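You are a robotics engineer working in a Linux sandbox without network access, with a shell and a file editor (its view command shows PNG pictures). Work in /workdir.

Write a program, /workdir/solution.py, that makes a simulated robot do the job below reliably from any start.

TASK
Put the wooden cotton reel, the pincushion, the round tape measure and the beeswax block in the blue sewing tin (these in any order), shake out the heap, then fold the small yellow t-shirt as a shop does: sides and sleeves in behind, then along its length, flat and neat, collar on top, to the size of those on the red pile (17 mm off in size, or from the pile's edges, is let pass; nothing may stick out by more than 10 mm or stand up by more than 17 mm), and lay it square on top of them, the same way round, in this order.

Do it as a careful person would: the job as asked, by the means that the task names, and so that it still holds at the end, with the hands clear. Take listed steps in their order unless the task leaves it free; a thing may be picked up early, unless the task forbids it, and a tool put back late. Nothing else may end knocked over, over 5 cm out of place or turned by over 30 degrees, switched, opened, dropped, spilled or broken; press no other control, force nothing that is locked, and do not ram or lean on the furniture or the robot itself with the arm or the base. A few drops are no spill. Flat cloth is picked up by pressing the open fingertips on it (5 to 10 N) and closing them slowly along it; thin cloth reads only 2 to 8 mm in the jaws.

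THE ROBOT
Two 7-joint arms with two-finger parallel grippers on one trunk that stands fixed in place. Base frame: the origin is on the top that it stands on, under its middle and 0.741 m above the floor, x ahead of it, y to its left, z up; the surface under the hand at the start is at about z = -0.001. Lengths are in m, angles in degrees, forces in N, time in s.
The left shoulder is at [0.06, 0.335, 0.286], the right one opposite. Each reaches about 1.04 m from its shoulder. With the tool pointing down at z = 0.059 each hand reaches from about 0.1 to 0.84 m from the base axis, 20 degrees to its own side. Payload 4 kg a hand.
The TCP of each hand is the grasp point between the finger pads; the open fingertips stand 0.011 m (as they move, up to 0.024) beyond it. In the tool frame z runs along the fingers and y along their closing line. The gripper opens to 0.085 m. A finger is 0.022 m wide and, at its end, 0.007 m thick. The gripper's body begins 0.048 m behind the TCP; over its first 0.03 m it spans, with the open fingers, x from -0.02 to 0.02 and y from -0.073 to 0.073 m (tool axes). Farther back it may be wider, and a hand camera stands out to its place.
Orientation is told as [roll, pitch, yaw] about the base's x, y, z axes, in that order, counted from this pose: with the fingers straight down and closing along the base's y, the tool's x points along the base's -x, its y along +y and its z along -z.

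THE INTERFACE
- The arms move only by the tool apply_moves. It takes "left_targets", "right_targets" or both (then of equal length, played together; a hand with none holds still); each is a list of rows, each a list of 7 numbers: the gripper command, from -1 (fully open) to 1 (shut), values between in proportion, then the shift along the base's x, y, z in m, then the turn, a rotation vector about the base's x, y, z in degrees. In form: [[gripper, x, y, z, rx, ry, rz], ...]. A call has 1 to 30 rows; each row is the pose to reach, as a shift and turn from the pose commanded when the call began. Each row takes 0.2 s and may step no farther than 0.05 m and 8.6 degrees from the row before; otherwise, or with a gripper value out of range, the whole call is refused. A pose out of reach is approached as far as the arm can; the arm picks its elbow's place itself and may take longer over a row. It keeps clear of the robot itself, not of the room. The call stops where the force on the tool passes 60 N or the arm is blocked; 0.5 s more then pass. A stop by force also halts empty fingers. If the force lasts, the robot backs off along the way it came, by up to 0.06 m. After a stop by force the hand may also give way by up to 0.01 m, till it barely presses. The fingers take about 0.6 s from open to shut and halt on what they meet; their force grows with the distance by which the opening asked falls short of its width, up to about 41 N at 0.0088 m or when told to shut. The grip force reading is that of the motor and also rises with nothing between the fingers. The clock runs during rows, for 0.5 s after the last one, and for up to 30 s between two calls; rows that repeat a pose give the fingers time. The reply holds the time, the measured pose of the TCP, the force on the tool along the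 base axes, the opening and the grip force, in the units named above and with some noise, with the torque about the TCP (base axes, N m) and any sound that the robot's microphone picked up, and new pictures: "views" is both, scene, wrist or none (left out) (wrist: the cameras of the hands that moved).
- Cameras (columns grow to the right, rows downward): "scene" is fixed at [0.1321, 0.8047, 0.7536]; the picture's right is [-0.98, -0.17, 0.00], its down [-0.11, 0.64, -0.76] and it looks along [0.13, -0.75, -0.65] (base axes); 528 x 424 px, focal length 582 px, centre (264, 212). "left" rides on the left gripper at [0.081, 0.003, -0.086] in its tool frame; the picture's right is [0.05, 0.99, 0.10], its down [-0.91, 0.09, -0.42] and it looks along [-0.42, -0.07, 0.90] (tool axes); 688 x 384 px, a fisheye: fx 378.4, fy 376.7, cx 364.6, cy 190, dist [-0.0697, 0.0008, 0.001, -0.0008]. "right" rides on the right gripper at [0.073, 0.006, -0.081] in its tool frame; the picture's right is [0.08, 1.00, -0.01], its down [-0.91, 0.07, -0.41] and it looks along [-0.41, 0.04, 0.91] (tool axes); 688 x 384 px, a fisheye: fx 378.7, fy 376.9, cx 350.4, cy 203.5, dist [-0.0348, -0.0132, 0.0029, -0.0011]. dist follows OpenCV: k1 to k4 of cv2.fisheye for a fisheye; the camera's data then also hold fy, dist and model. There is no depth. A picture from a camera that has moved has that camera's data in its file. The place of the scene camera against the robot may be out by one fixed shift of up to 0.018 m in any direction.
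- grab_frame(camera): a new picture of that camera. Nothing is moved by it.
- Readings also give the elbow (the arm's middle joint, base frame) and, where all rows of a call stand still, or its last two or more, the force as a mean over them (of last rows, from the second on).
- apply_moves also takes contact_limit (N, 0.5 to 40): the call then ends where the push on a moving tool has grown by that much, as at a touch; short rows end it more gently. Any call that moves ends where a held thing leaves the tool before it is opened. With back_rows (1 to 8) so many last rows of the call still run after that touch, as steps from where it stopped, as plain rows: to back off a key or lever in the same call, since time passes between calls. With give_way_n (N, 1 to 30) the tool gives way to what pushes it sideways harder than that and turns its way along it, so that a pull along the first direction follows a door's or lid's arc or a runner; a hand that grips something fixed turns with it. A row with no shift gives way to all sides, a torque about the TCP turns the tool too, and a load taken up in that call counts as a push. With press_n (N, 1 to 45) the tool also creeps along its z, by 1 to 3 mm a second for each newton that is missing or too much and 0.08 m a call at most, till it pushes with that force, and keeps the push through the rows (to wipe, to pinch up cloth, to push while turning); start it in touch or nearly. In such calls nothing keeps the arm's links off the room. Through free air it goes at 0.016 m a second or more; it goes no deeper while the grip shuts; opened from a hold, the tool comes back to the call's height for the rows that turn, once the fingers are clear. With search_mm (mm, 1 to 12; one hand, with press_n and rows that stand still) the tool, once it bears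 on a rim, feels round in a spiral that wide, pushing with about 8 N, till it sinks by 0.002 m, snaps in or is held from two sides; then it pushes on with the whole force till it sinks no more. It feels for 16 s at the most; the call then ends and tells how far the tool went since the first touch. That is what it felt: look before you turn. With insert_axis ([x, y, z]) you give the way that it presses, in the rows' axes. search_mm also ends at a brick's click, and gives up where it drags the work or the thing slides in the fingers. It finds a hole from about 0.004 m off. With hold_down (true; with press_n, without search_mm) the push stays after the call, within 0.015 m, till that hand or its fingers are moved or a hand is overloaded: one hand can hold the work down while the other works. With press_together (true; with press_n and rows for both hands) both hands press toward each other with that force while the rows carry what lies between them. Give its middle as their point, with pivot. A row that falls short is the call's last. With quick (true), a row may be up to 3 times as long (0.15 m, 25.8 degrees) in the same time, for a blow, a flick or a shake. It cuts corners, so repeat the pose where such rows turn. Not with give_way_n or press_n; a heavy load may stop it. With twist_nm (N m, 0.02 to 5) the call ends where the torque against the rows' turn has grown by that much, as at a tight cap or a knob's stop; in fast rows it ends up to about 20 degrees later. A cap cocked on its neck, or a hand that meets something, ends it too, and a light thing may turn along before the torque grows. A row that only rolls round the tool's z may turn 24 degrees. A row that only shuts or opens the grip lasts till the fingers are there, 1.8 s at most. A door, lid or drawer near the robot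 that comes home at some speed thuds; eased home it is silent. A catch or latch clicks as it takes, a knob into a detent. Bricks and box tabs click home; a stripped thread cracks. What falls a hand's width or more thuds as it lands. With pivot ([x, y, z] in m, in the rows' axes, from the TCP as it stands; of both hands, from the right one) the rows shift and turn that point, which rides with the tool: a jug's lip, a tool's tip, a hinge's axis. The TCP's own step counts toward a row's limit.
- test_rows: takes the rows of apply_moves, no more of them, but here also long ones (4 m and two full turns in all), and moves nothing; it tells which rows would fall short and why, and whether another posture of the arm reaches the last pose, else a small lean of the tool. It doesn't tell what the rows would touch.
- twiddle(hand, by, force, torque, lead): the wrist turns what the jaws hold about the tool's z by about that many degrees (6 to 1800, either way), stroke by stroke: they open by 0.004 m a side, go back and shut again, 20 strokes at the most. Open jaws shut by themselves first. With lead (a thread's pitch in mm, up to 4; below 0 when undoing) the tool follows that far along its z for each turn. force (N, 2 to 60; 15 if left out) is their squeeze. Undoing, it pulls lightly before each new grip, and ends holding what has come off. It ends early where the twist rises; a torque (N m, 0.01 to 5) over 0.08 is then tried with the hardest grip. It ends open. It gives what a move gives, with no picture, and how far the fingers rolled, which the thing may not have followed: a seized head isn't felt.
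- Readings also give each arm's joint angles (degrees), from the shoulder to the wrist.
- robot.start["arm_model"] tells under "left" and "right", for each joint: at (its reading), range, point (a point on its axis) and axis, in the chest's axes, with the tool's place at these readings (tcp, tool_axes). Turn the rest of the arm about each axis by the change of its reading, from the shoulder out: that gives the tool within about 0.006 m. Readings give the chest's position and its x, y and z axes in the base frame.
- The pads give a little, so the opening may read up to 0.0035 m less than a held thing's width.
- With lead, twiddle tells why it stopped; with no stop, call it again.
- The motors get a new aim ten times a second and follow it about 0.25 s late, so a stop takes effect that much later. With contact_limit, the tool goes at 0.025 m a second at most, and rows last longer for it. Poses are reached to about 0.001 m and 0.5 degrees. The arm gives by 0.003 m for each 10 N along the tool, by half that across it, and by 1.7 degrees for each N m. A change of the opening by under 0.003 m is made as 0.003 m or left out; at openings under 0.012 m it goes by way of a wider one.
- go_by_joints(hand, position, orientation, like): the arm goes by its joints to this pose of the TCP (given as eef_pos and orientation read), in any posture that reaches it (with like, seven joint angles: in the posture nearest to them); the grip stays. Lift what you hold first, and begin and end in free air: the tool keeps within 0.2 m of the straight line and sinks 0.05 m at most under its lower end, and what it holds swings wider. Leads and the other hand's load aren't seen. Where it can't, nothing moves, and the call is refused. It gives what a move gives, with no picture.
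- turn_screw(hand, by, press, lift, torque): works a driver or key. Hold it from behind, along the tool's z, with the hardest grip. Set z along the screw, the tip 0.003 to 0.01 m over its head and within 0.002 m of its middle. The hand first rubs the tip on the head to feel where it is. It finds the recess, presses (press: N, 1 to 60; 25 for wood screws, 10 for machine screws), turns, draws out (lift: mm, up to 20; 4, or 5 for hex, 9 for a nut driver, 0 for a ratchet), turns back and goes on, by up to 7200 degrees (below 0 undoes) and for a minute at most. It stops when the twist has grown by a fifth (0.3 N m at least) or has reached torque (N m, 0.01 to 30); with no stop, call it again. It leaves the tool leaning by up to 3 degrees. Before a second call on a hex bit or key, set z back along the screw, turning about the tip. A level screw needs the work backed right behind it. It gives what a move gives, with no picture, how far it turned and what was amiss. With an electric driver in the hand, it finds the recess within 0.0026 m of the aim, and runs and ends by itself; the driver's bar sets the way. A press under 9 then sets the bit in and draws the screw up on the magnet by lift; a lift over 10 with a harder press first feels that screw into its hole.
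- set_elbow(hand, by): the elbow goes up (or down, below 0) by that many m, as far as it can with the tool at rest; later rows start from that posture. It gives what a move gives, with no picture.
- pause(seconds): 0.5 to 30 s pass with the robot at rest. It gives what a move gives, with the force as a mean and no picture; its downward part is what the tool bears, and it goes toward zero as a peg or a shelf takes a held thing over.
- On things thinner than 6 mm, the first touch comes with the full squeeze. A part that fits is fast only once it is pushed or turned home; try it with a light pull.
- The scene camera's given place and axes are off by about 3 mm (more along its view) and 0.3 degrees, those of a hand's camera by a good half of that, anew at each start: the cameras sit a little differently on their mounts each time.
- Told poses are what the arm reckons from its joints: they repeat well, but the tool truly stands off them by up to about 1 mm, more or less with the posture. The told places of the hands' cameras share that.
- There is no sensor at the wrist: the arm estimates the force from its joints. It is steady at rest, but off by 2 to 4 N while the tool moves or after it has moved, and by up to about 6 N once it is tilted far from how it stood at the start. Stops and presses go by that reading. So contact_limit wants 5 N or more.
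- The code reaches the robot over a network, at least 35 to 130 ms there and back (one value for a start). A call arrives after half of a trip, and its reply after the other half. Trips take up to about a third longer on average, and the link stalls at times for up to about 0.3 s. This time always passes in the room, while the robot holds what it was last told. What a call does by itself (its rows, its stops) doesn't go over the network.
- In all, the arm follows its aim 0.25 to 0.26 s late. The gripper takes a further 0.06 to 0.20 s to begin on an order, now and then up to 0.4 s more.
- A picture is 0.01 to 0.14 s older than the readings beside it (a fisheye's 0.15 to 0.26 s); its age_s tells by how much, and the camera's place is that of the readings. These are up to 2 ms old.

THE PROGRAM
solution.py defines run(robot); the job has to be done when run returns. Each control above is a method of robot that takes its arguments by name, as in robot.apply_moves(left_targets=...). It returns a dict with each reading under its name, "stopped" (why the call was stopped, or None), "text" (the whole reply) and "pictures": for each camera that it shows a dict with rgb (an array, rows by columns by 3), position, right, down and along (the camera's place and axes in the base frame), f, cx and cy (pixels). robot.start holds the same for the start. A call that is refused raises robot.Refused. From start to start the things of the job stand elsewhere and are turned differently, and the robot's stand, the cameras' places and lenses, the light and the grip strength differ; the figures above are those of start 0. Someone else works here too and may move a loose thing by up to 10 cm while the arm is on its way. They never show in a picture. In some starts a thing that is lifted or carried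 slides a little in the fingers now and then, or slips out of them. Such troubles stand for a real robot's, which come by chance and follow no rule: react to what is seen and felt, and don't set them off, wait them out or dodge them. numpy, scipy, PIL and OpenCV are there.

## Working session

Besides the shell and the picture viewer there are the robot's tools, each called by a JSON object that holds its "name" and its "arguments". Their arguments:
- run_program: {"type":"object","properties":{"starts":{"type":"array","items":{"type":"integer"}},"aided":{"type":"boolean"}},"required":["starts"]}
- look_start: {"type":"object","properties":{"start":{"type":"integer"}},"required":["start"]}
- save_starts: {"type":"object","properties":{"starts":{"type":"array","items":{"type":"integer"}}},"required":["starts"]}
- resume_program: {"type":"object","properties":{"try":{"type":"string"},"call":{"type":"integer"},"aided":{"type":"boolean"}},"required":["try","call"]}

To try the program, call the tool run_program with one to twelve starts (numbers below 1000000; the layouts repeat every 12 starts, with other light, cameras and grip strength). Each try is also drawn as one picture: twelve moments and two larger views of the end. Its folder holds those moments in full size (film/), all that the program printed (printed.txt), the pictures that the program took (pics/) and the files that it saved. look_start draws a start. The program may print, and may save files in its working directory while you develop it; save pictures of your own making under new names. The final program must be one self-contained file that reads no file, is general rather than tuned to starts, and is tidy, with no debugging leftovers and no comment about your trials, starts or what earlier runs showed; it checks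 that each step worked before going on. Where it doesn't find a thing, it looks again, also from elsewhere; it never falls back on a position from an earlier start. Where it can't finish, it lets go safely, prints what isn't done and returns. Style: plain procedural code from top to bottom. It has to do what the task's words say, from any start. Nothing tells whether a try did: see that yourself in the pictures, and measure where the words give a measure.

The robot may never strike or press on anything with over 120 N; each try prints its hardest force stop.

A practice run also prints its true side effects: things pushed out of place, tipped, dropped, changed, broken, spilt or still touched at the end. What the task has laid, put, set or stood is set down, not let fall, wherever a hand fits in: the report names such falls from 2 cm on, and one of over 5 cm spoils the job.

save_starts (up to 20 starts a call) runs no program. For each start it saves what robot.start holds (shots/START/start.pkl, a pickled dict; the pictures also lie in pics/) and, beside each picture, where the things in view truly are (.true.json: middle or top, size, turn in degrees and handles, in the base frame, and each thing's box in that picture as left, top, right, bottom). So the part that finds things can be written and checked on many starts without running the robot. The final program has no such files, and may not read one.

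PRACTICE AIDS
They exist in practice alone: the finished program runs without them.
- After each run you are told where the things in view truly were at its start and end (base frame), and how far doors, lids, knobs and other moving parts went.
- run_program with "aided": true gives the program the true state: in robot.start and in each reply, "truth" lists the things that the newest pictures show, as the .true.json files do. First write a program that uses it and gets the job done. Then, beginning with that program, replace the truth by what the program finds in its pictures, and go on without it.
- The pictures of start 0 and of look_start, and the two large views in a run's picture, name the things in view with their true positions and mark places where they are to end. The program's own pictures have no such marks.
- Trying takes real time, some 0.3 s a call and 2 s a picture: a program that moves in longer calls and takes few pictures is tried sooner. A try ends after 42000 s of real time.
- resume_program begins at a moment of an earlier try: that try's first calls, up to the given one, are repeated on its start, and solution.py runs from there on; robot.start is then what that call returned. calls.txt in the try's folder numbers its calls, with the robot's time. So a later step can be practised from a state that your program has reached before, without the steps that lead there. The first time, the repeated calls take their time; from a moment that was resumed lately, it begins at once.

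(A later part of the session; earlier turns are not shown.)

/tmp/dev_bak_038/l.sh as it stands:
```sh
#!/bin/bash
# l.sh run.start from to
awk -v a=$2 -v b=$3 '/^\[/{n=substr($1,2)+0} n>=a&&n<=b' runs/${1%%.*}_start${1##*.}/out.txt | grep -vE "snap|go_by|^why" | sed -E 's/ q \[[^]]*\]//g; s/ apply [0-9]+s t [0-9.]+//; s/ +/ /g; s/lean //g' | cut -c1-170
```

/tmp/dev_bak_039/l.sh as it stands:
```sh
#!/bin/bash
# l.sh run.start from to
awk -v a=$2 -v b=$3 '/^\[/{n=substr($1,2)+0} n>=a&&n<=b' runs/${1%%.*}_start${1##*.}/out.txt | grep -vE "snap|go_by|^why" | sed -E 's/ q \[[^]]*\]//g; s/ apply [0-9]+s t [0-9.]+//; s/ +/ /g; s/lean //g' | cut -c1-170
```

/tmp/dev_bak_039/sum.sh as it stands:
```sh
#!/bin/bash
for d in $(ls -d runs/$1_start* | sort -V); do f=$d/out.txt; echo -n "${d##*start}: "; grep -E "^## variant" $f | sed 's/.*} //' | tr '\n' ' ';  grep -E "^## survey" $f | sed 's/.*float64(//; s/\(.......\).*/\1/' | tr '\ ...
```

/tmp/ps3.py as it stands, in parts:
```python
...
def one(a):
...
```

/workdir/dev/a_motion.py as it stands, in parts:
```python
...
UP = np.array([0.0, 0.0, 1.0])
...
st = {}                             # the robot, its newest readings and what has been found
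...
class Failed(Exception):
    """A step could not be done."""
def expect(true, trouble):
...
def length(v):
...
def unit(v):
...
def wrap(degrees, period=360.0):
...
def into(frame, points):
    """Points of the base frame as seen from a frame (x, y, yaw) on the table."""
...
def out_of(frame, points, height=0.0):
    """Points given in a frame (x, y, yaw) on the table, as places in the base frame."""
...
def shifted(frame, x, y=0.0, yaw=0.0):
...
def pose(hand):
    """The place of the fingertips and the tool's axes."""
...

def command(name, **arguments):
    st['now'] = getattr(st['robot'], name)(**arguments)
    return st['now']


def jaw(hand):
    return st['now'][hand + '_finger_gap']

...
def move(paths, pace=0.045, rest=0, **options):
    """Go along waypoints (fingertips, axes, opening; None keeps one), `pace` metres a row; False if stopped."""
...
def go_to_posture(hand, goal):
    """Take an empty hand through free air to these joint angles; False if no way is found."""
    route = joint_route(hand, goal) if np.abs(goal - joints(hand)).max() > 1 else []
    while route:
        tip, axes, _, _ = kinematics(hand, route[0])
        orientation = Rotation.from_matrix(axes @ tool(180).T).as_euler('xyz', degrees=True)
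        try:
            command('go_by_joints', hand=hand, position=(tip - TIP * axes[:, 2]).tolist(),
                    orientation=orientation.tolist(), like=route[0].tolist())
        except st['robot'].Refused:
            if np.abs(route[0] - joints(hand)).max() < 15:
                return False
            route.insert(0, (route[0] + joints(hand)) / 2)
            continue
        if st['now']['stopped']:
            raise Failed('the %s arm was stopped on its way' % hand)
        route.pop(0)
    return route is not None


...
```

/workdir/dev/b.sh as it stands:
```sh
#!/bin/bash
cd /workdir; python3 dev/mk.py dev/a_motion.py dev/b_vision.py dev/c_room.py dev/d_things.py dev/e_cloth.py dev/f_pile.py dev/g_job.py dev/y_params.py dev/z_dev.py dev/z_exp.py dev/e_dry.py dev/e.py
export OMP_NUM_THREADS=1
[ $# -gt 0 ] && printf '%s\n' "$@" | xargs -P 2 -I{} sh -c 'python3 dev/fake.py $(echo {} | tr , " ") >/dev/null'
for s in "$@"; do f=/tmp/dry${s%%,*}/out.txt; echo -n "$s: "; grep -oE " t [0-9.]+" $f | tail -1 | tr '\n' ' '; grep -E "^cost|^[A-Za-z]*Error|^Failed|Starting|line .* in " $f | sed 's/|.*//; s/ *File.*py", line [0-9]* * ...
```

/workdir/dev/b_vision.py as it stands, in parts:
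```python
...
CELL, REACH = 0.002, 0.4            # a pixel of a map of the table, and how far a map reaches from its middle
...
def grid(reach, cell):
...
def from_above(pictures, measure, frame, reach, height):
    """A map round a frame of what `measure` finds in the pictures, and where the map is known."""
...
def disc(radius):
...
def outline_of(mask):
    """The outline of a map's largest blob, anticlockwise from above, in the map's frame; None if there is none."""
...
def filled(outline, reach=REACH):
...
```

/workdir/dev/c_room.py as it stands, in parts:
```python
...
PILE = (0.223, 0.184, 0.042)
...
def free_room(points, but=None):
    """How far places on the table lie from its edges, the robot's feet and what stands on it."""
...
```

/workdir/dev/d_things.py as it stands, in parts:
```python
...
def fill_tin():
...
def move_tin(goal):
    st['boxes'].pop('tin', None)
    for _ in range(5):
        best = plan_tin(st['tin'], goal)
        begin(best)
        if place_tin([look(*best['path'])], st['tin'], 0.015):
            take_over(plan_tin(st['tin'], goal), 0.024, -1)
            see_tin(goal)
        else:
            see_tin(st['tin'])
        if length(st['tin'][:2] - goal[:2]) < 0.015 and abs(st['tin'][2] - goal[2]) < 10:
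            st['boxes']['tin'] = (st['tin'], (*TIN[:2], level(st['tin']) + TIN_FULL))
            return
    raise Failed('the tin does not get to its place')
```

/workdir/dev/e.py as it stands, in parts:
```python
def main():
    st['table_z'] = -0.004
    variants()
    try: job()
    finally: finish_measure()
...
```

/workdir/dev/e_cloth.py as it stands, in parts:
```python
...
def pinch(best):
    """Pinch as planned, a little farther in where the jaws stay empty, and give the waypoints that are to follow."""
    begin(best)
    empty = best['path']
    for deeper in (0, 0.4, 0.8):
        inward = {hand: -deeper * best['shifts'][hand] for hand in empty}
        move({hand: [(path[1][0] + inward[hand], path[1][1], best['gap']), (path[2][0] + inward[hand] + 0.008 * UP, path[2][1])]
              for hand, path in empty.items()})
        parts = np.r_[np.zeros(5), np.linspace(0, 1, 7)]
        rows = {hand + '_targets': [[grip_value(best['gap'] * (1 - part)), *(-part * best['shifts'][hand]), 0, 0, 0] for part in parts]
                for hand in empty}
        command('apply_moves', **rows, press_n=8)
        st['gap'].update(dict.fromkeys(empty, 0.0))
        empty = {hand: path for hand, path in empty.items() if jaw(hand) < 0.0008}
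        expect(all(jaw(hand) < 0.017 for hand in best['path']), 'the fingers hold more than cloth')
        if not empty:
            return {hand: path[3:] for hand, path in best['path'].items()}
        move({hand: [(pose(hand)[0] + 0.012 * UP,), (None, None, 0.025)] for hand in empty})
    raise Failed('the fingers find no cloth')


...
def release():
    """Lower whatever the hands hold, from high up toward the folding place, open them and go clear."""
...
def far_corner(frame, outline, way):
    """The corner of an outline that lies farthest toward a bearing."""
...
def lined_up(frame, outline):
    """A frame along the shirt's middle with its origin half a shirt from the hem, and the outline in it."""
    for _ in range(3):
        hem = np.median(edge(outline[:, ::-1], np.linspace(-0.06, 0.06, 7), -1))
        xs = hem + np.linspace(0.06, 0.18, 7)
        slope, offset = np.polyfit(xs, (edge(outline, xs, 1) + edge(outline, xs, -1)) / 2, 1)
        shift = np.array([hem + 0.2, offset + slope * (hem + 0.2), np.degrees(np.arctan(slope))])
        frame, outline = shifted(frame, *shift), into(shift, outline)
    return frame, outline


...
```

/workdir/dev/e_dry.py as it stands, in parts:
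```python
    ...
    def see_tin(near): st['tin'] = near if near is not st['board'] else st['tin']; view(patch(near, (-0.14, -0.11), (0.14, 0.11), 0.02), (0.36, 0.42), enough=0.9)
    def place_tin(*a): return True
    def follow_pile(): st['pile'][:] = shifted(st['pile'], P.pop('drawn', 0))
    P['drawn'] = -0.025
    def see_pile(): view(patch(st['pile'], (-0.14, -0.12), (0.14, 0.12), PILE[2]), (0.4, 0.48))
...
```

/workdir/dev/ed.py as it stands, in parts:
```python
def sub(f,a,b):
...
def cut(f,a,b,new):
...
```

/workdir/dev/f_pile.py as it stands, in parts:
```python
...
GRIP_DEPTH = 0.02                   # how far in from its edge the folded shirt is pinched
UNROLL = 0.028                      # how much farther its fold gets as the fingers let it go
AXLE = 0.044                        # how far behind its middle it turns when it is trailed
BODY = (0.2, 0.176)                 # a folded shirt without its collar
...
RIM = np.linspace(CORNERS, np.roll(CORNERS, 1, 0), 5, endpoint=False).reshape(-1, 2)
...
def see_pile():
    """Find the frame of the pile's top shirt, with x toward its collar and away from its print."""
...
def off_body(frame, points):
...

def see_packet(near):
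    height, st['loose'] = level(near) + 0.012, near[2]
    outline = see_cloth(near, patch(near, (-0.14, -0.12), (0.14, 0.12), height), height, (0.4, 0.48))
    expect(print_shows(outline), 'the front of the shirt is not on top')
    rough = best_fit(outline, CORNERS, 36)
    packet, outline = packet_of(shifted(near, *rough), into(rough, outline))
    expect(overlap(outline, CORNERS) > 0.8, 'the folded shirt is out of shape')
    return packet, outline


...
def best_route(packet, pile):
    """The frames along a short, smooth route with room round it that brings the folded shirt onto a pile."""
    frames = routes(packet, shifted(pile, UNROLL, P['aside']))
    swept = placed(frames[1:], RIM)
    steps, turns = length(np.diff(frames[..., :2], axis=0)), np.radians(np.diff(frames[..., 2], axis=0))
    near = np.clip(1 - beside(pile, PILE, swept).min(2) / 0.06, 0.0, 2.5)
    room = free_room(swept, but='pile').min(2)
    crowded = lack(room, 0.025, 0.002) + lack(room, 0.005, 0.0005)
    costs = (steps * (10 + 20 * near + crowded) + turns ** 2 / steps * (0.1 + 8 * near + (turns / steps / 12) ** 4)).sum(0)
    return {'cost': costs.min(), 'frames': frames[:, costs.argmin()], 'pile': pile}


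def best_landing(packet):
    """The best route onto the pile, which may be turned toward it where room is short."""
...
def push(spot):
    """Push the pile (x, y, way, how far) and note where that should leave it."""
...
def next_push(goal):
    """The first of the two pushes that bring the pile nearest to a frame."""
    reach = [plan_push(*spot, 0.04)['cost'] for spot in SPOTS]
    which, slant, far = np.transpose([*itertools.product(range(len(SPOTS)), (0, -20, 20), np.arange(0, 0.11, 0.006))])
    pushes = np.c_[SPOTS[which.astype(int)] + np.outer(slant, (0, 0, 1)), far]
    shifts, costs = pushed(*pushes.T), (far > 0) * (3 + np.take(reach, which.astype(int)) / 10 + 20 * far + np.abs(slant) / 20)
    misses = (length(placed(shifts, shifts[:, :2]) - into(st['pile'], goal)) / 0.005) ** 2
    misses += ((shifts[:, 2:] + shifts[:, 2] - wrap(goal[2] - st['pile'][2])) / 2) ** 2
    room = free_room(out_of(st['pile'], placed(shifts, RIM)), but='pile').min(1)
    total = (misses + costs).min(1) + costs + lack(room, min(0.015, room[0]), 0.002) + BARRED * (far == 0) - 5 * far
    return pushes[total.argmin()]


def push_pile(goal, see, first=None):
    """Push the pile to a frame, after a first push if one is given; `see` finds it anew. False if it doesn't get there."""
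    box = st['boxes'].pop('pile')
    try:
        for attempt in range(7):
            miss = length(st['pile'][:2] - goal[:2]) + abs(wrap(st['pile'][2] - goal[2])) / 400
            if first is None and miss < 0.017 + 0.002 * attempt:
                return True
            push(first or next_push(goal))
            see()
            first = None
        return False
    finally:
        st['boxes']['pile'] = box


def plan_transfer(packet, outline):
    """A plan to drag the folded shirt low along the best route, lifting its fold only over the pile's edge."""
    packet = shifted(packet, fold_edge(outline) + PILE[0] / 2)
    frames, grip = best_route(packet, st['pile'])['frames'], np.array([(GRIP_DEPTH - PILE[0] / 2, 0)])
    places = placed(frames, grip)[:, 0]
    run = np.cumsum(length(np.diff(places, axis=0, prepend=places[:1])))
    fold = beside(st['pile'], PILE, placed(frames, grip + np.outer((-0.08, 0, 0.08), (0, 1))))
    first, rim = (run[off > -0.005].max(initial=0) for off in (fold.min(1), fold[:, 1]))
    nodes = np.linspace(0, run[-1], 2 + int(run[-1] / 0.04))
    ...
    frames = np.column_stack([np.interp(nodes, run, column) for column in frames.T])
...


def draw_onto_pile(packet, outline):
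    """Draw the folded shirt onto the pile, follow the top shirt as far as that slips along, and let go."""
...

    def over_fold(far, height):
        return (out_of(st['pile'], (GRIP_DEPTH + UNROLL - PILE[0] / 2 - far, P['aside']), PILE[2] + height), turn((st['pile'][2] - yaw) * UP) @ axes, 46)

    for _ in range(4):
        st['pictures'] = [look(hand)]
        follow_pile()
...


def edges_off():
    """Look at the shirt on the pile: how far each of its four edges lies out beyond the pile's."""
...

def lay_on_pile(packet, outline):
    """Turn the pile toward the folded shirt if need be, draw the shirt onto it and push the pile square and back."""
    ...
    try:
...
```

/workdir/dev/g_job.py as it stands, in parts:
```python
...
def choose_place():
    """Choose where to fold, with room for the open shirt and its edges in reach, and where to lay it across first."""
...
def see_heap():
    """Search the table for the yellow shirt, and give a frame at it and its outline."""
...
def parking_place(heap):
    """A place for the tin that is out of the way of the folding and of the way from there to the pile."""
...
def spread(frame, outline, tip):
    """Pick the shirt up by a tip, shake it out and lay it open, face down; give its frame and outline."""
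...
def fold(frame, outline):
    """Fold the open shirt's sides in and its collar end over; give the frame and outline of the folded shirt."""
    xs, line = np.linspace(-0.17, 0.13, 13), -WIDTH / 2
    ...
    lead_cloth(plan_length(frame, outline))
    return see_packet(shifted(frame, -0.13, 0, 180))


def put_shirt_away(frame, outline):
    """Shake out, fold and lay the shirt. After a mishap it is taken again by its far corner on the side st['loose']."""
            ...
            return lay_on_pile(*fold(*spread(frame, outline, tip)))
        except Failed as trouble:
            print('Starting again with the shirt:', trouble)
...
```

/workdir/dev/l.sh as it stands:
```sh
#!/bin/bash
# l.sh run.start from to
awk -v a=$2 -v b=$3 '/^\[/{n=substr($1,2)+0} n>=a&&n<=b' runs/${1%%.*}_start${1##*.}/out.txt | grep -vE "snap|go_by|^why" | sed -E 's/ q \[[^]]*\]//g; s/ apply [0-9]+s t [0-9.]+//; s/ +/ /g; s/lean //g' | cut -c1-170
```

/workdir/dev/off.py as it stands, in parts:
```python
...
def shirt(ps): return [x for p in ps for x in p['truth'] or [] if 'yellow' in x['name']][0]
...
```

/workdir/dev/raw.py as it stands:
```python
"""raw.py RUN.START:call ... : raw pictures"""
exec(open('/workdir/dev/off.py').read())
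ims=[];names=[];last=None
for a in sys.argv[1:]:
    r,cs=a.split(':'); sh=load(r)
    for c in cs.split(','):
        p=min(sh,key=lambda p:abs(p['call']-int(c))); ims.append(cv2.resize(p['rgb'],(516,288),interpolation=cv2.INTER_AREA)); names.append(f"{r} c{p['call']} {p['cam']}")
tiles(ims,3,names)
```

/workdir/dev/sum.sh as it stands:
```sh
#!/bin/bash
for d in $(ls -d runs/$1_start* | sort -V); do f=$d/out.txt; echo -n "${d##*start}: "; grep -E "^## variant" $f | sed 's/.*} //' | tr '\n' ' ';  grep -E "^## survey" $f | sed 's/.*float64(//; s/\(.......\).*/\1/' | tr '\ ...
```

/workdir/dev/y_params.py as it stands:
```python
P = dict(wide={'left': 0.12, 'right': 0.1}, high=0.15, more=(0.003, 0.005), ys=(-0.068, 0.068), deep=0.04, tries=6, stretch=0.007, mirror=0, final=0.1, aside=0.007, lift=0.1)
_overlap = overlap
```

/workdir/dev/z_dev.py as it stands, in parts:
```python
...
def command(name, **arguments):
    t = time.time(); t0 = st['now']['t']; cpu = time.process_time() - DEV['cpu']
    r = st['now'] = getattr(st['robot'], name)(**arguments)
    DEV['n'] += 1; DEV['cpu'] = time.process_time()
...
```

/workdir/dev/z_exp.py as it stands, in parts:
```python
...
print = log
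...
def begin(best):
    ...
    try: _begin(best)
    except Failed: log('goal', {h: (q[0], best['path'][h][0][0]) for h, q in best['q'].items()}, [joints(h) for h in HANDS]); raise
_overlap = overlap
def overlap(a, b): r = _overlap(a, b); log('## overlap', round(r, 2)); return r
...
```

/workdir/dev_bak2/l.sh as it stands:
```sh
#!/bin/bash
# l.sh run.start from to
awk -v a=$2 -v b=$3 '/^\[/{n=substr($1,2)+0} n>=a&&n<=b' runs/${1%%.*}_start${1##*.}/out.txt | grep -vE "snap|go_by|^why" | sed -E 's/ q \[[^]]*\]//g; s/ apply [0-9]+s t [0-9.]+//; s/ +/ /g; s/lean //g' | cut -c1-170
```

```bash
cd /workdir && dev/l.sh 041.1 148 230 | head -70;  dev/l.sh 041.7 252 290 | head -40; python3 dev/raw.py 041.1:170,172,206,212,216,220
```

```text
[148] +2.9 | l [0.182 0.288 0.115] 38 gap 0.0253 F [1.4, -1.5, 0.8] | r [0.196 0.138 0.112] 5 gap 0.0253 F [-2.8, 4.7, 1.0]
## see_cloth call 150 
## overlap 0.84
## see_packet call 150 (array([ 0.18, -0.29]), -166, array([0.23, 0.19]))
## see_pile call 154 [ 0.115 0.534 352.862]
## best_landing call 154 (None, 63, -22)
## next_push call 154 [-0.112 0.06 20. 0.024]
[156] +1.1 | l [-0.018 0.6 0.07 ] 11 gap 0.0104 F [0.4, 0.8, -0.8]
[157] +3.4 | l [-0.019 0.601 -0.001] 11 gap 0.0104 F [0.0, 0.6, -1.1]
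[158] +3.8 | l [0.005 0.607 0.139] 11 gap 0.0104 F [0.5, -0.1, -1.4]
## push call 158 (array([ 0.015, -0.006]), -7)
## see_pile call 160 [ 0.134 0.529 346.315]
## next_push call 160 [ 0.075 0.092 -70. 0.048]
[162] +1.1 | l [0.225 0.63 0.072] 21 gap 0.0104 F [-0.2, 0.9, -0.3]
[163] +3.5 | l [0.225 0.632 0.003] 21 gap 0.0104 F [-0.6, 0.5, -0.6]
[164] +4.0 | l [0.233 0.583 0.143] 21 gap 0.0104 F [-0.1, 1.2, -1.9]
## push call 164 (array([ 0.004, -0.023]), -23)
## see_pile call 168 [ 0.116 0.502 332.249]
## see_cloth call 170 
## overlap 0.79
Starting again with the shirt: the folded shirt is out of shape
## see_cloth call 172 
[175] +1.4 | l [0.176 0.276 0.006] 36 gap 0.0384 F [-0.5, -1.4, 6.7]
[176] +4.2 | l [0.177 0.277 0.003] 35 gap 0.0 F [1.1, -2.3, 5.1]
[177] +1.3 | l [0.177 0.277 0.015] 35 gap 0.0248 F [-0.1, -1.4, -0.2]
[178] +1.0 | l [0.175 0.274 0.007] 35 gap 0.0384 F [1.9, -1.3, 4.0]
[179] +9.1 | l [0.177 0.277 0.004] 35 gap 0.0051 F [0.4, -2.2, 8.3]
[180] +1.2 | l [0.176 0.277 0.058] 35 gap 0.0 F [0.6, -1.7, 0.2]
 !! stopped in row 4 (left hand): the held thing left the tool; the commanded pose is now the measured one
Starting again with the shirt: the cloth left a hand
[181] +1.0 | l [0.176 0.277 0.047] 46 gap 0.0 F [0.7, -2.0, 0.6]
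[182] +1.1 | l [0.176 0.277 0.047] 46 gap 0.0347 F [1.0, -1.8, 0.6]
[183] +1.4 | l [0.175 0.278 0.171] 25 gap 0.0347 F [0.4, -1.3, -0.3]
## see_cloth call 187 
[190] +1.1 | l [0.339 0.312 0.001] 8 gap 0.0381 F [0.9, -1.4, 1.3]
[191] +8.2 | l [ 0.339 0.312 -0. ] 8 gap 0.0067 F [-0.7, -2.6, 8.1]
[193] +4.2 | l [0.324 0.123 0.563] 25 gap 0.0048 F [-0.4, 1.3, -2.4]
[194] +4.2 | l [0.385 0.481 0.233] 8 gap 0.0048 F [-0.3, 0.2, -0.5]
Starting again with the shirt: the yellow shirt is not to be seen
[197] +1.9 | l [0.378 0.358 0.043] 8 gap 0.0048 F [0.9, 0.0, -0.5]
[198] +1.9 | l [0.38 0.358 0.042] 8 gap 0.0347 F [0.9, -0.2, -0.8]
[199] +1.4 | l [0.379 0.358 0.164] 8 gap 0.0347 F [0.3, 0.8, -0.6]
## see_cloth call 203 
[206] +1.3 | l [0.146 0.621 0.396] 9 gap 0.0347 F [1.4, 0.3, -0.5]
[208] +1.6 | l [0.177 0.51 0.395] 9 gap 0.0347 F [2.0, 0.6, -0.1]
Traceback (most recent call last):
 File "solution.py", line 1734, in run
 try: main()
 ~~~~^^
 File "solution.py", line 1815, in main
 try: job()
 ~~~^^
 File "solution.py", line 1683, in job
 put_shirt_away(frame, outline)
 ~~~~~~~~~~~~~~^^^^^^^^^^^^^^^^
 File "solution.py", line 1671, in put_shirt_away
 raise Failed('the shirt could not be folded')
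<run_path>.Failed: the shirt could not be folded

real total 1874
## see_cloth call 261 
## see_cloth call 269 
[271] +1.4 | l [-0.074 0.159 0.037] 26 gap 0.0577 F [-2.4, 2.3, 3.9]
 !! stopped in row 3 (left hand): the force on the tool passed its limit at 83 N (the readings are from after the stop); the commanded pose is now the measured one
[272] +13.8 | l [-0.077 0.159 0.047] 26 gap 0.0062 F [0.7, 0.0, 9.8]
[273] +5.1 | l [ 0.359 -0.083 0.57 ] 46 gap 0.0059 F [-1.5, 3.1, -0.8]
[274] +3.5 | l [0.182 0.234 0.235] 8 gap 0.0059 F [-0.6, -1.8, 0.4]
Starting again with the shirt: the yellow shirt is not to be seen
[277] +1.9 | l [0.255 0.133 0.055] 16 gap 0.0059 F [-0.4, -0.1, 0.1]
[278] +1.2 | l [0.255 0.133 0.055] 16 gap 0.0351 F [-0.5, 0.0, -0.1]
[279] +1.4 | l [0.255 0.134 0.176] 8 gap 0.0351 F [-1.1, 1.2, -2.0]
## see_cloth call 285 
[288] +1.3 | l [0.082 0.101 0.403] 8 gap 0.0351 F [0.6, -2.1, 0.2]
[290] +1.6 | l [0.016 0.009 0.403] 8 gap 0.0351 F [0.9, 0.0, -1.0]
```

View /workdir/pics/a.png

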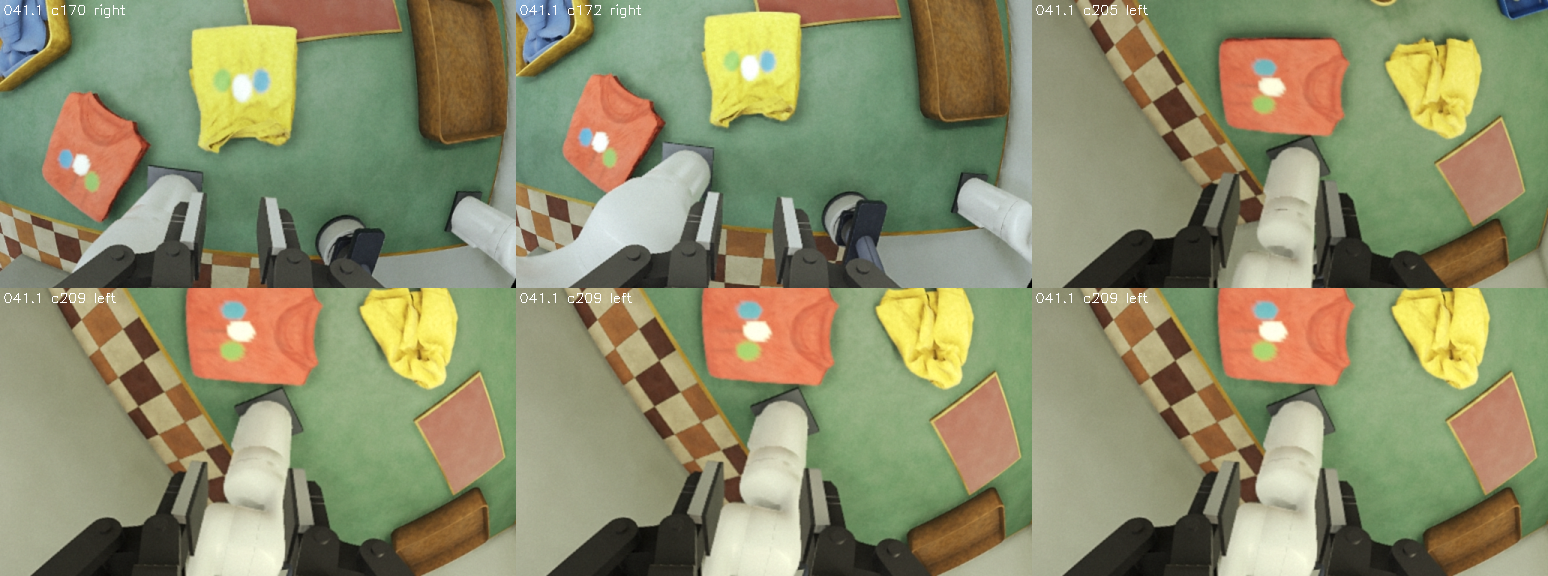

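```bash
cd /workdir && cat dev/strip.py; python3 dev/sc.py 0.15 1.7 c6 :6 041.0 041.1 041.2 041.3 041.4:-4 041.6 041.7 041.8 041.10 041.11
```

```text
"""strip.py RUN.START[:i]...: edges of the strip and of the packet in the frame of the open shirt (state i)"""
exec(open('/workdir/dev/off.py').read())
mm=lambda a:(np.asarray(a)*1000).round().astype(int)
for a in sys.argv[1:]:
    r,_,i=a.partition(':'); i=int(i or 3); gs=groups_of(r)
    def out(k,fr,h): use(gs[k][-1]); return outline_of(cloth_map(gs[k],fr,h)[0])
    fr,o=lined_up(st['place'],out(i,st['place'],0.004))
    xs=np.array([-0.18,-0.12,-0.06,0,0.06,0.11,0.15]); o=out(i+2,fr,0.01); L,R=edge(o,xs,1),edge(o,xs,-1)
    print(r,'strip mid',mm((L+R)/2),'w',mm(L-R),'len',mm(np.ptp(o[:,0])),end=' ')
    xs=np.array([-0.205,-0.17,-0.11,-0.05]); o=out(i+3,fr,0.016); L,R=edge(o,xs,1),edge(o,xs,-1)
    n0=into(fr,shirt(gs[i+2])['neck']); n1=into(fr,shirt(gs[i+3])['neck'])
    print('| packet L',mm(L),'R',mm(R),'neck',mm(n0),mm(n1),'x',mm([o[:,0].min(),o[:,0].max()]))
```

View /workdir/pics/a.png

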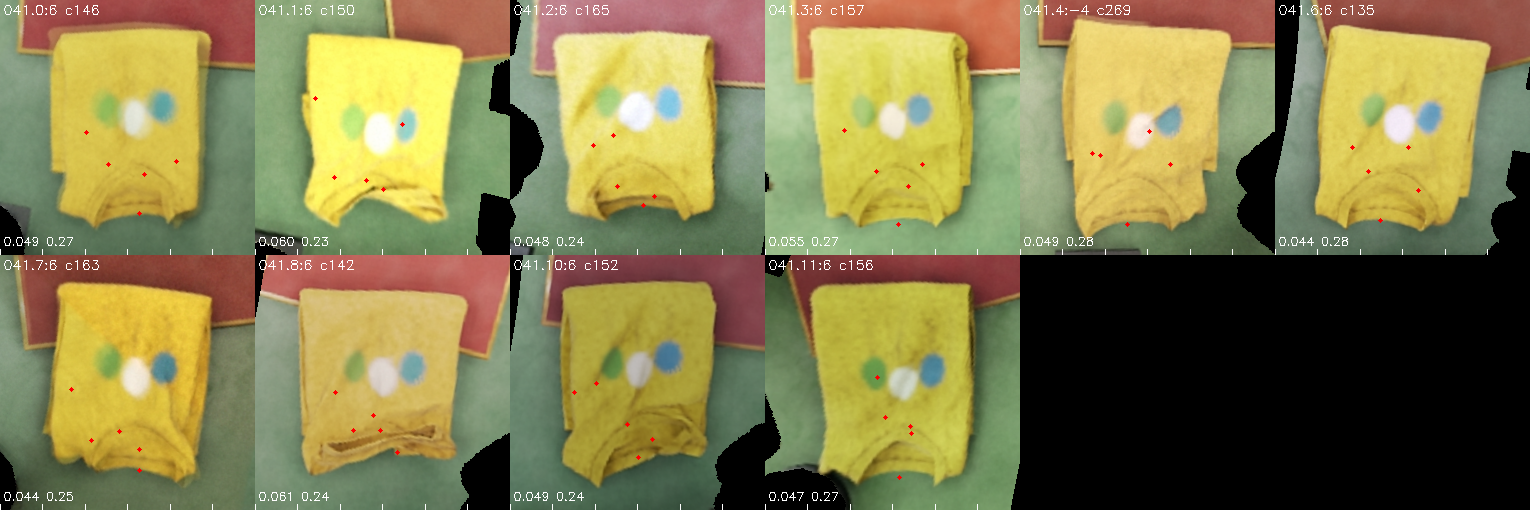

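```bash
cd /workdir && cp -r dev /tmp/dev_bak_041 && cat dev/ed.py dev/e_dry.py dev/mk.py && python3 - <<'E'
exec(open('/workdir/dev/ed.py').read())
# pile
sub('f_pile',"""UNROLL = 0.028                      # how much farther its fold gets as the fingers let it go
""","""LAND = (-0.008, 0.007)              # where on the pile it is drawn to, as it springs back when let go
""")
cut('f_pile',"def follow_pile():","def see_packet",'''def follow_pile(ways=(1, 1, 1)):
    """Correct x, y and yaw of the pile's top shirt by what the newest pictures show of it beside the yellow one."""
    red, known = from_above(st['pictures'], redness, st['pile'], 0.2, 0.036)
    cells = grid(0.2, CELL)
    yellow = outline_of(cv2.dilate((from_above(st['pictures'], yellowness, st['pile'], 0.2, 0.036)[0] > 0.22).astype(np.uint8), disc(3)))
    expect(yellow is not None, 'the yellow shirt is not on the pile')
    votes = np.where(red > 0.6, 1, -1) * (known & ~filled(cv2.convexHull(yellow.astype(np.float32))[:, 0], 0.2) & (cells[..., 0] < 0.06))
    shifts = np.array([np.insert(grid(0.05, CELL), 2, yaw, axis=2) for yaw in range(-12, 13)])
    bodies = [off_body(np.array([0, 0, yaw]), grid(0.15, CELL)) < 0 for yaw in shifts[:, 0, 0, 2]]
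    scores = [cv2.matchTemplate(votes.astype(np.float32), body.astype(np.float32), cv2.TM_CCORR) for body in bodies]
    st['pile'][:] = shifted(st['pile'], *shifts.reshape(-1, 3)[(scores - length(shifts * [1500, 1500, 3])).argmax()] * ways)


''')
sub('f_pile',"> 0.8, 'the folded","> 0.75, 'the folded")
sub('f_pile',"shifted(pile, UNROLL, P['aside'])","shifted(pile, LAND[0] + SHORT, LAND[1])")
sub('f_pile',"AXLE = ","SHORT = 0.03                        # how far short of that it stops first, so that the pile's edge shows\nAXLE = ")
sub('f_pile',"(GRIP_DEPTH + UNROLL - PILE[0] / 2 - far, P['aside'])","(GRIP_DEPTH + LAND[0] - PILE[0] / 2 - far, LAND[1])")
sub('f_pile',"""        follow_pile()
        behind""","""        follow_pile((1, 0, 0))
        behind""")
sub('f_pile',"for _ in range(4):\n        st['pictures'] = [look","for _ in range(3):\n        st['pictures'] = [look")
sub('f_pile',"min(0.015, room[0])","min(0.015, room[0], free_room(out_of(goal, RIM), but='pile').min())")
sub('f_pile',"np.arange(0, 0.11, 0.006)","np.r_[0, 0.012:0.11:0.006]")
# tin
sub('d_things',"""            see_tin(goal)
        else:""","""            see_tin(np.r_[pose(*best['path'])[0][:2], goal[2]])
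        else:""")
# pinch
sub('e_cloth',"""        inward = {hand: -deeper * best['shifts'][hand] for hand in empty}
        move({hand: [(path[1][0] + inward[hand], path[1][1], best['gap']), (path[2][0] + inward[hand] + 0.008 * UP, path[2][1])]
              for hand, path in empty.items()})
""","""        inward = {hand: deeper * (0.025 * unit(middle - path[2][0]) - best['shifts'][hand]) for hand, path in empty.items()}
        move({hand: [(path[1][0] + inward[hand], path[1][1], best['gap'])] for hand, path in empty.items()})
        move({hand: [(path[2][0] + inward[hand] + 0.008 * UP, path[2][1])] for hand, path in empty.items()}, contact_limit=12)
""")
sub('e_cloth',"    empty = best['path']\n","    empty, middle = best['path'], np.mean([path[2][0] for path in best['path'].values()], 0)\n")
E
grep -n "see_tin" dev/*.py | grep -v "^dev/z\|lib0"
```

```text
def sub(f,a,b):
    f='/workdir/dev/'+f+'.py'; s=open(f).read(); assert a in s,(f,a); open(f,'w').write(s.replace(a,b))
def cut(f,a,b,new):
    f='/workdir/dev/'+f+'.py'; s=open(f).read(); i=s.index(a); j=s.index(b,i) if b else len(s); open(f,'w').write(s[:i]+new+s[j:])
if 'DRY' in globals():
    SEEN = pickle.load(open('/workdir/dev/seen.pkl', 'rb'))
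    def survey():
        n, zt = which(); st.update(SEEN[n % 12]); mind_lamp(-0.011); [view(patch(st['table'], (a, 0.1), (a + 0.675, 0.68), 0.04), heights=(0.45, 0.55, 0.62), most=2, enough=0.88) for a in (0.05, 0.725)]; feel_table(); st['table_z'] = {31: -0.01, 23: -0.01}.get(n, zt); mind_lamp(st['table_z'])
    def see_things(): see_tin(st['board']); st['things'] = {}
    def fill_tin(): see_things()
    def see_tin(near): st['tin'] = near if near is not st['board'] else st['tin']; view(patch(near, (-0.14, -0.11), (0.14, 0.11), 0.02), (0.36, 0.42), enough=0.9)
    def place_tin(*a): return True
    def follow_pile(): st['pile'][:] = shifted(st['pile'], P.pop('drawn', 0))
    P['drawn'] = -0.025
    def see_pile(): view(patch(st['pile'], (-0.14, -0.12), (0.14, 0.12), PILE[2]), (0.4, 0.48))
    FAKE = dict(take_tail=[np.array([[-50, 50], [-50, -50], [60, 0]]) / 1000], lay_across=[ACROSS], spread=[OPEN], fold=[np.clip(OPEN, [-1, -0.092], 1), np.clip(OPEN, [-1, -0.092], [1, 0.092])], see_packet=[CORNERS, CORNERS])
    def print_shows(o): return len(FAKE['see_packet']) < 2
    def see_cloth(frame, points, height=0.004, heights=(0.42, 0.52, 0.6), rounds=3):
        who = traceback.extract_stack()[-3].name
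        o = into(frame, out_of(np.r_[st['heap'], st['table'][2] - 65], [(0.125, 0), (0, 0.08), (-0.09, 0.04), (-0.09, -0.04), (0, -0.08)]))
        if FAKE.get(who): o = FAKE[who].pop(0)
        elif who == 'see_packet': o = into(frame, out_of(st['pile'], CORNERS))
        view(points, heights, enough=0.95); return outline_of(filled(o))
import sys,pickle,glob,json,numpy as np,os
keys={}
if os.path.exists('dev/keys.pkl'): keys=pickle.load(open('dev/keys.pkl','rb'))
for f in glob.glob('shots/*/start.pkl'):
    n=int(f.split('/')[1])
    if n in [v[0] for v in keys.values()]: continue
    s=pickle.load(open(f,'rb'))
    zt=[t['foot_top_z'][0] for c in ('scene','left','right') for t in json.load(open(f'shots/{n}/pics/000_{c}.true.json'))['things'] if t['name']=='mending board'][0]
    keys[tuple(s['left_eef_pos'][:2])]=(n,zt)
pickle.dump(keys,open('dev/keys.pkl','wb'))
L=pickle.load(open('dev/layouts.pkl','rb'))
lay={i:([float(x) for x in B]+[float(a+90)],{k:(t['centre'][:2]+[t['yaw']],t['size'][:2]+[t['foot_top_z'][1]-T['mending board']['foot_top_z'][0]]) for k,t in T.items() if k in('mending board','blue sewing tin','dark willow basket','wicker basket','folded red t-shirt')}) for i,(a,B,u,v,T) in L.items()}
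src=''.join(open(f).read() for f in sys.argv[1:])
src+=f"\nKEYS={keys!r}\nLAY={lay!r}\ndef which():\n    p=np.array(st['robot'].start['left_eef_pos'][:2]); return KEYS[min(KEYS,key=lambda k:np.abs(p-k).sum())]\n"
s=pickle.load(open('shots/0/start.pkl','rb'))
src+=f"ARM0={ {k:s[k] for k in ('arm_model','chest position')}!r}\n"
open('solution.py','w').write(src); compile(src,'s','exec')
dev/d_things.py:27:def see_tin(near):
dev/d_things.py:38:    pictures, st['things'] = see_tin(st['board']), {}
dev/d_things.py:135:            see_tin(np.r_[pose(*best['path'])[0][:2], goal[2]])
dev/d_things.py:137:            see_tin(st['tin'])
dev/e_dry.py:5:    def see_things(): see_tin(st['board']); st['things'] = {}
dev/e_dry.py:7:    def see_tin(near): st['tin'] = near if near is not st['board'] else st['tin']; view(patch(near, (-0.14, -0.11), (0.14, 0.11), 0.02), (0.36, 0.42), enough=0.9)
```

```bash
cd /workdir && python3 - <<'E'
exec(open('/workdir/dev/ed.py').read())
sub('d_things',"see_tin(np.r_[pose(*best['path'])[0][:2], goal[2]])","see_tin(min(st['tin'], goal, key=lambda frame: length(into(frame, pose(*best['path'])[0]))))")
sub('e_dry',"def follow_pile():","def follow_pile(ways=0):")
cut('f_pile',"def lay_on_pile",None,'''def lay_on_pile(packet):
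    """Turn the pile toward the folded shirt if need be, draw the shirt onto it and push the pile square and back."""
    see_pile()
    landing = best_landing(packet)['pile']
    st['boxes']['shirt'] = (packet, PILE)
    push_pile(landing, see_pile)
    del st['boxes']['shirt']
    landing = st['pile'].copy()
    draw_onto_pile(*see_packet(packet))
    expect(np.abs(edges_off()).max() < 2 * P['final'], 'the shirt does not lie square on the pile')
    drawn = -into(landing, st['pile'])[0]
    push_pile(st['home'], edges_off, (-PILE[0] / 2, 0, 0, drawn + 0.004) if drawn > 0.008 else None)
    expect(np.abs(edges_off()).max() < P['final'], 'the shirt does not lie square on the pile')
''')
cut('f_pile',"def push_pile","def plan_transfer",'''def pile_miss(goal):
    return length(st['pile'][:2] - goal[:2]) + abs(wrap(st['pile'][2] - goal[2])) / 400


def push_pile(goal, see, first=None):
    """Push the pile as near to a frame as it gets, after a first push if one is given; `see` finds it anew."""
    box = st['boxes'].pop('pile')
    for attempt in range(7):
        if first is None and pile_miss(goal) < 0.017 + 0.002 * attempt:
            break
        with contextlib.suppress(Failed):
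            push(first or next_push(goal))
            see()
        first = None
    st['boxes']['pile'] = box


''')
sub('g_job',"give the frame and outline of the folded shirt","give the frame of the folded shirt")
sub('g_job',"return see_packet(shifted(frame, -0.13, 0, 180))","return see_packet(shifted(frame, -0.13, 0, 180))[0]")
cut('g_job',"def put_shirt_away",None,'''def make_room():
    """Choose where to fold and carry the tin out of the way."""
    see_pile()
    st.setdefault('home', st['pile'].copy())
    st.setdefault('tin home', st['tin'])
    choose_place()
    frame, outline = see_heap()
    move_tin(parking_place((shifted(frame, *(outline.min(0) + outline.max(0)) / 2), np.ptp(outline, axis=0))))


def put_shirt_away():
    """Shake out, fold and lay the shirt. After a mishap it is taken by its far corner on the side st['loose']."""
    frame, outline = see_heap()
    if 'loose' in st:
        tip = far_corner(frame, outline, st['loose'])
    else:
        tip = outline[(length(outline - outline.mean(0)) - 0.2 * length(outline - into(frame, st['board']))).argmax()]
        st['loose'] = st['place'][2]
    lay_on_pile(fold(*spread(frame, outline, tip)))


def put_pile_back():
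    if 'home' in st and pile_miss(st['home']) > 0.04:
        push_pile(st['home'], see_pile if st['left undone'] else edges_off)
        expect(pile_miss(st['home']) < 0.045, 'it does not get there')


def put_tin_back():
    if 'tin home' in st:
        move_tin(st['tin home'])
        fill_tin()


def attempt(what, step, times):
    """Try a step up to so many times, letting go after each mishap; False if it is left undone."""
    for _ in range(times):
        try:
            step()
            return True
        except (Failed, st['robot'].Refused) as trouble:
            print('Trouble with %s: %s' % (what, trouble))
            release()
    st['left undone'].append(what)
    return False


def job():
    steps = [('finding the things', survey, 3), ('filling the tin', fill_tin, 3), ('making room to fold', make_room, 3),
             ('folding the shirt onto the pile', put_shirt_away, P['tries'])]
    while steps and attempt(*steps.pop(0)):
        pass
    st['left undone'] += [what for what, _, _ in steps]
    attempt('putting the pile back', put_pile_back, 2)
    attempt('putting the tin back', put_tin_back, 3)
    print('Not done: ' + '; '.join(st['left undone']) if st['left undone'] else 'Done.')
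''')
sub('y_params',"final=0.1","final=0.03")
for f in ('e','e_main'):
    sub(f,"st['table_z'] = -0.004","st['table_z'] = -0.004; st['left undone'] = []")
    sub(f,"tries=3","tries=4")
E
sed -i 's/Starting again with the shirt/Trouble with [a-z ]*/; s/|Starting|/|Trouble|Not done|/' dev/sum.sh dev/b.sh; dev/b.sh 0 1 2 3 4 5 6 7 8 9 10 11
```

```text
0:  t 357.5 
1:  t 400.0 
2:  t 367.5 
3:  t 441.5 
4:  t 383.7 
5:  t 354.1 
6:  t 381.1 
7:  t 532.4 
8:  t 330.5 
9:  t 381.3 
10:  t 347.3 
11:  t 521.9 
```

```bash
cd /workdir && python3 - <<'E'
exec(open('/workdir/dev/ed.py').read())
sub('a_motion',"""    st['now'] = getattr(st['robot'], name)(**arguments)
    return st['now']
""","""    try:
        st['now'] = getattr(st['robot'], name)(**arguments)
    except st['robot'].Refused as refusal:
        raise Failed('a move is refused: %s' % refusal) from refusal
    return st['now']
""")
sub('a_motion',"""        except st['robot'].Refused:
            if np""","""        except Failed:
            if np""")
sub('g_job',"except (Failed, st['robot'].Refused) as trouble","except Failed as trouble")
sub('z_dev',"def command(name","_command = command\ndef command(name")
sub('z_dev',"r = st['now'] = getattr(st['robot'], name)(**arguments)","r = _command(name, **arguments)")
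E
dev/b.sh 0 7
```

```text
0:  t 357.5 
7:  t 532.4 
```

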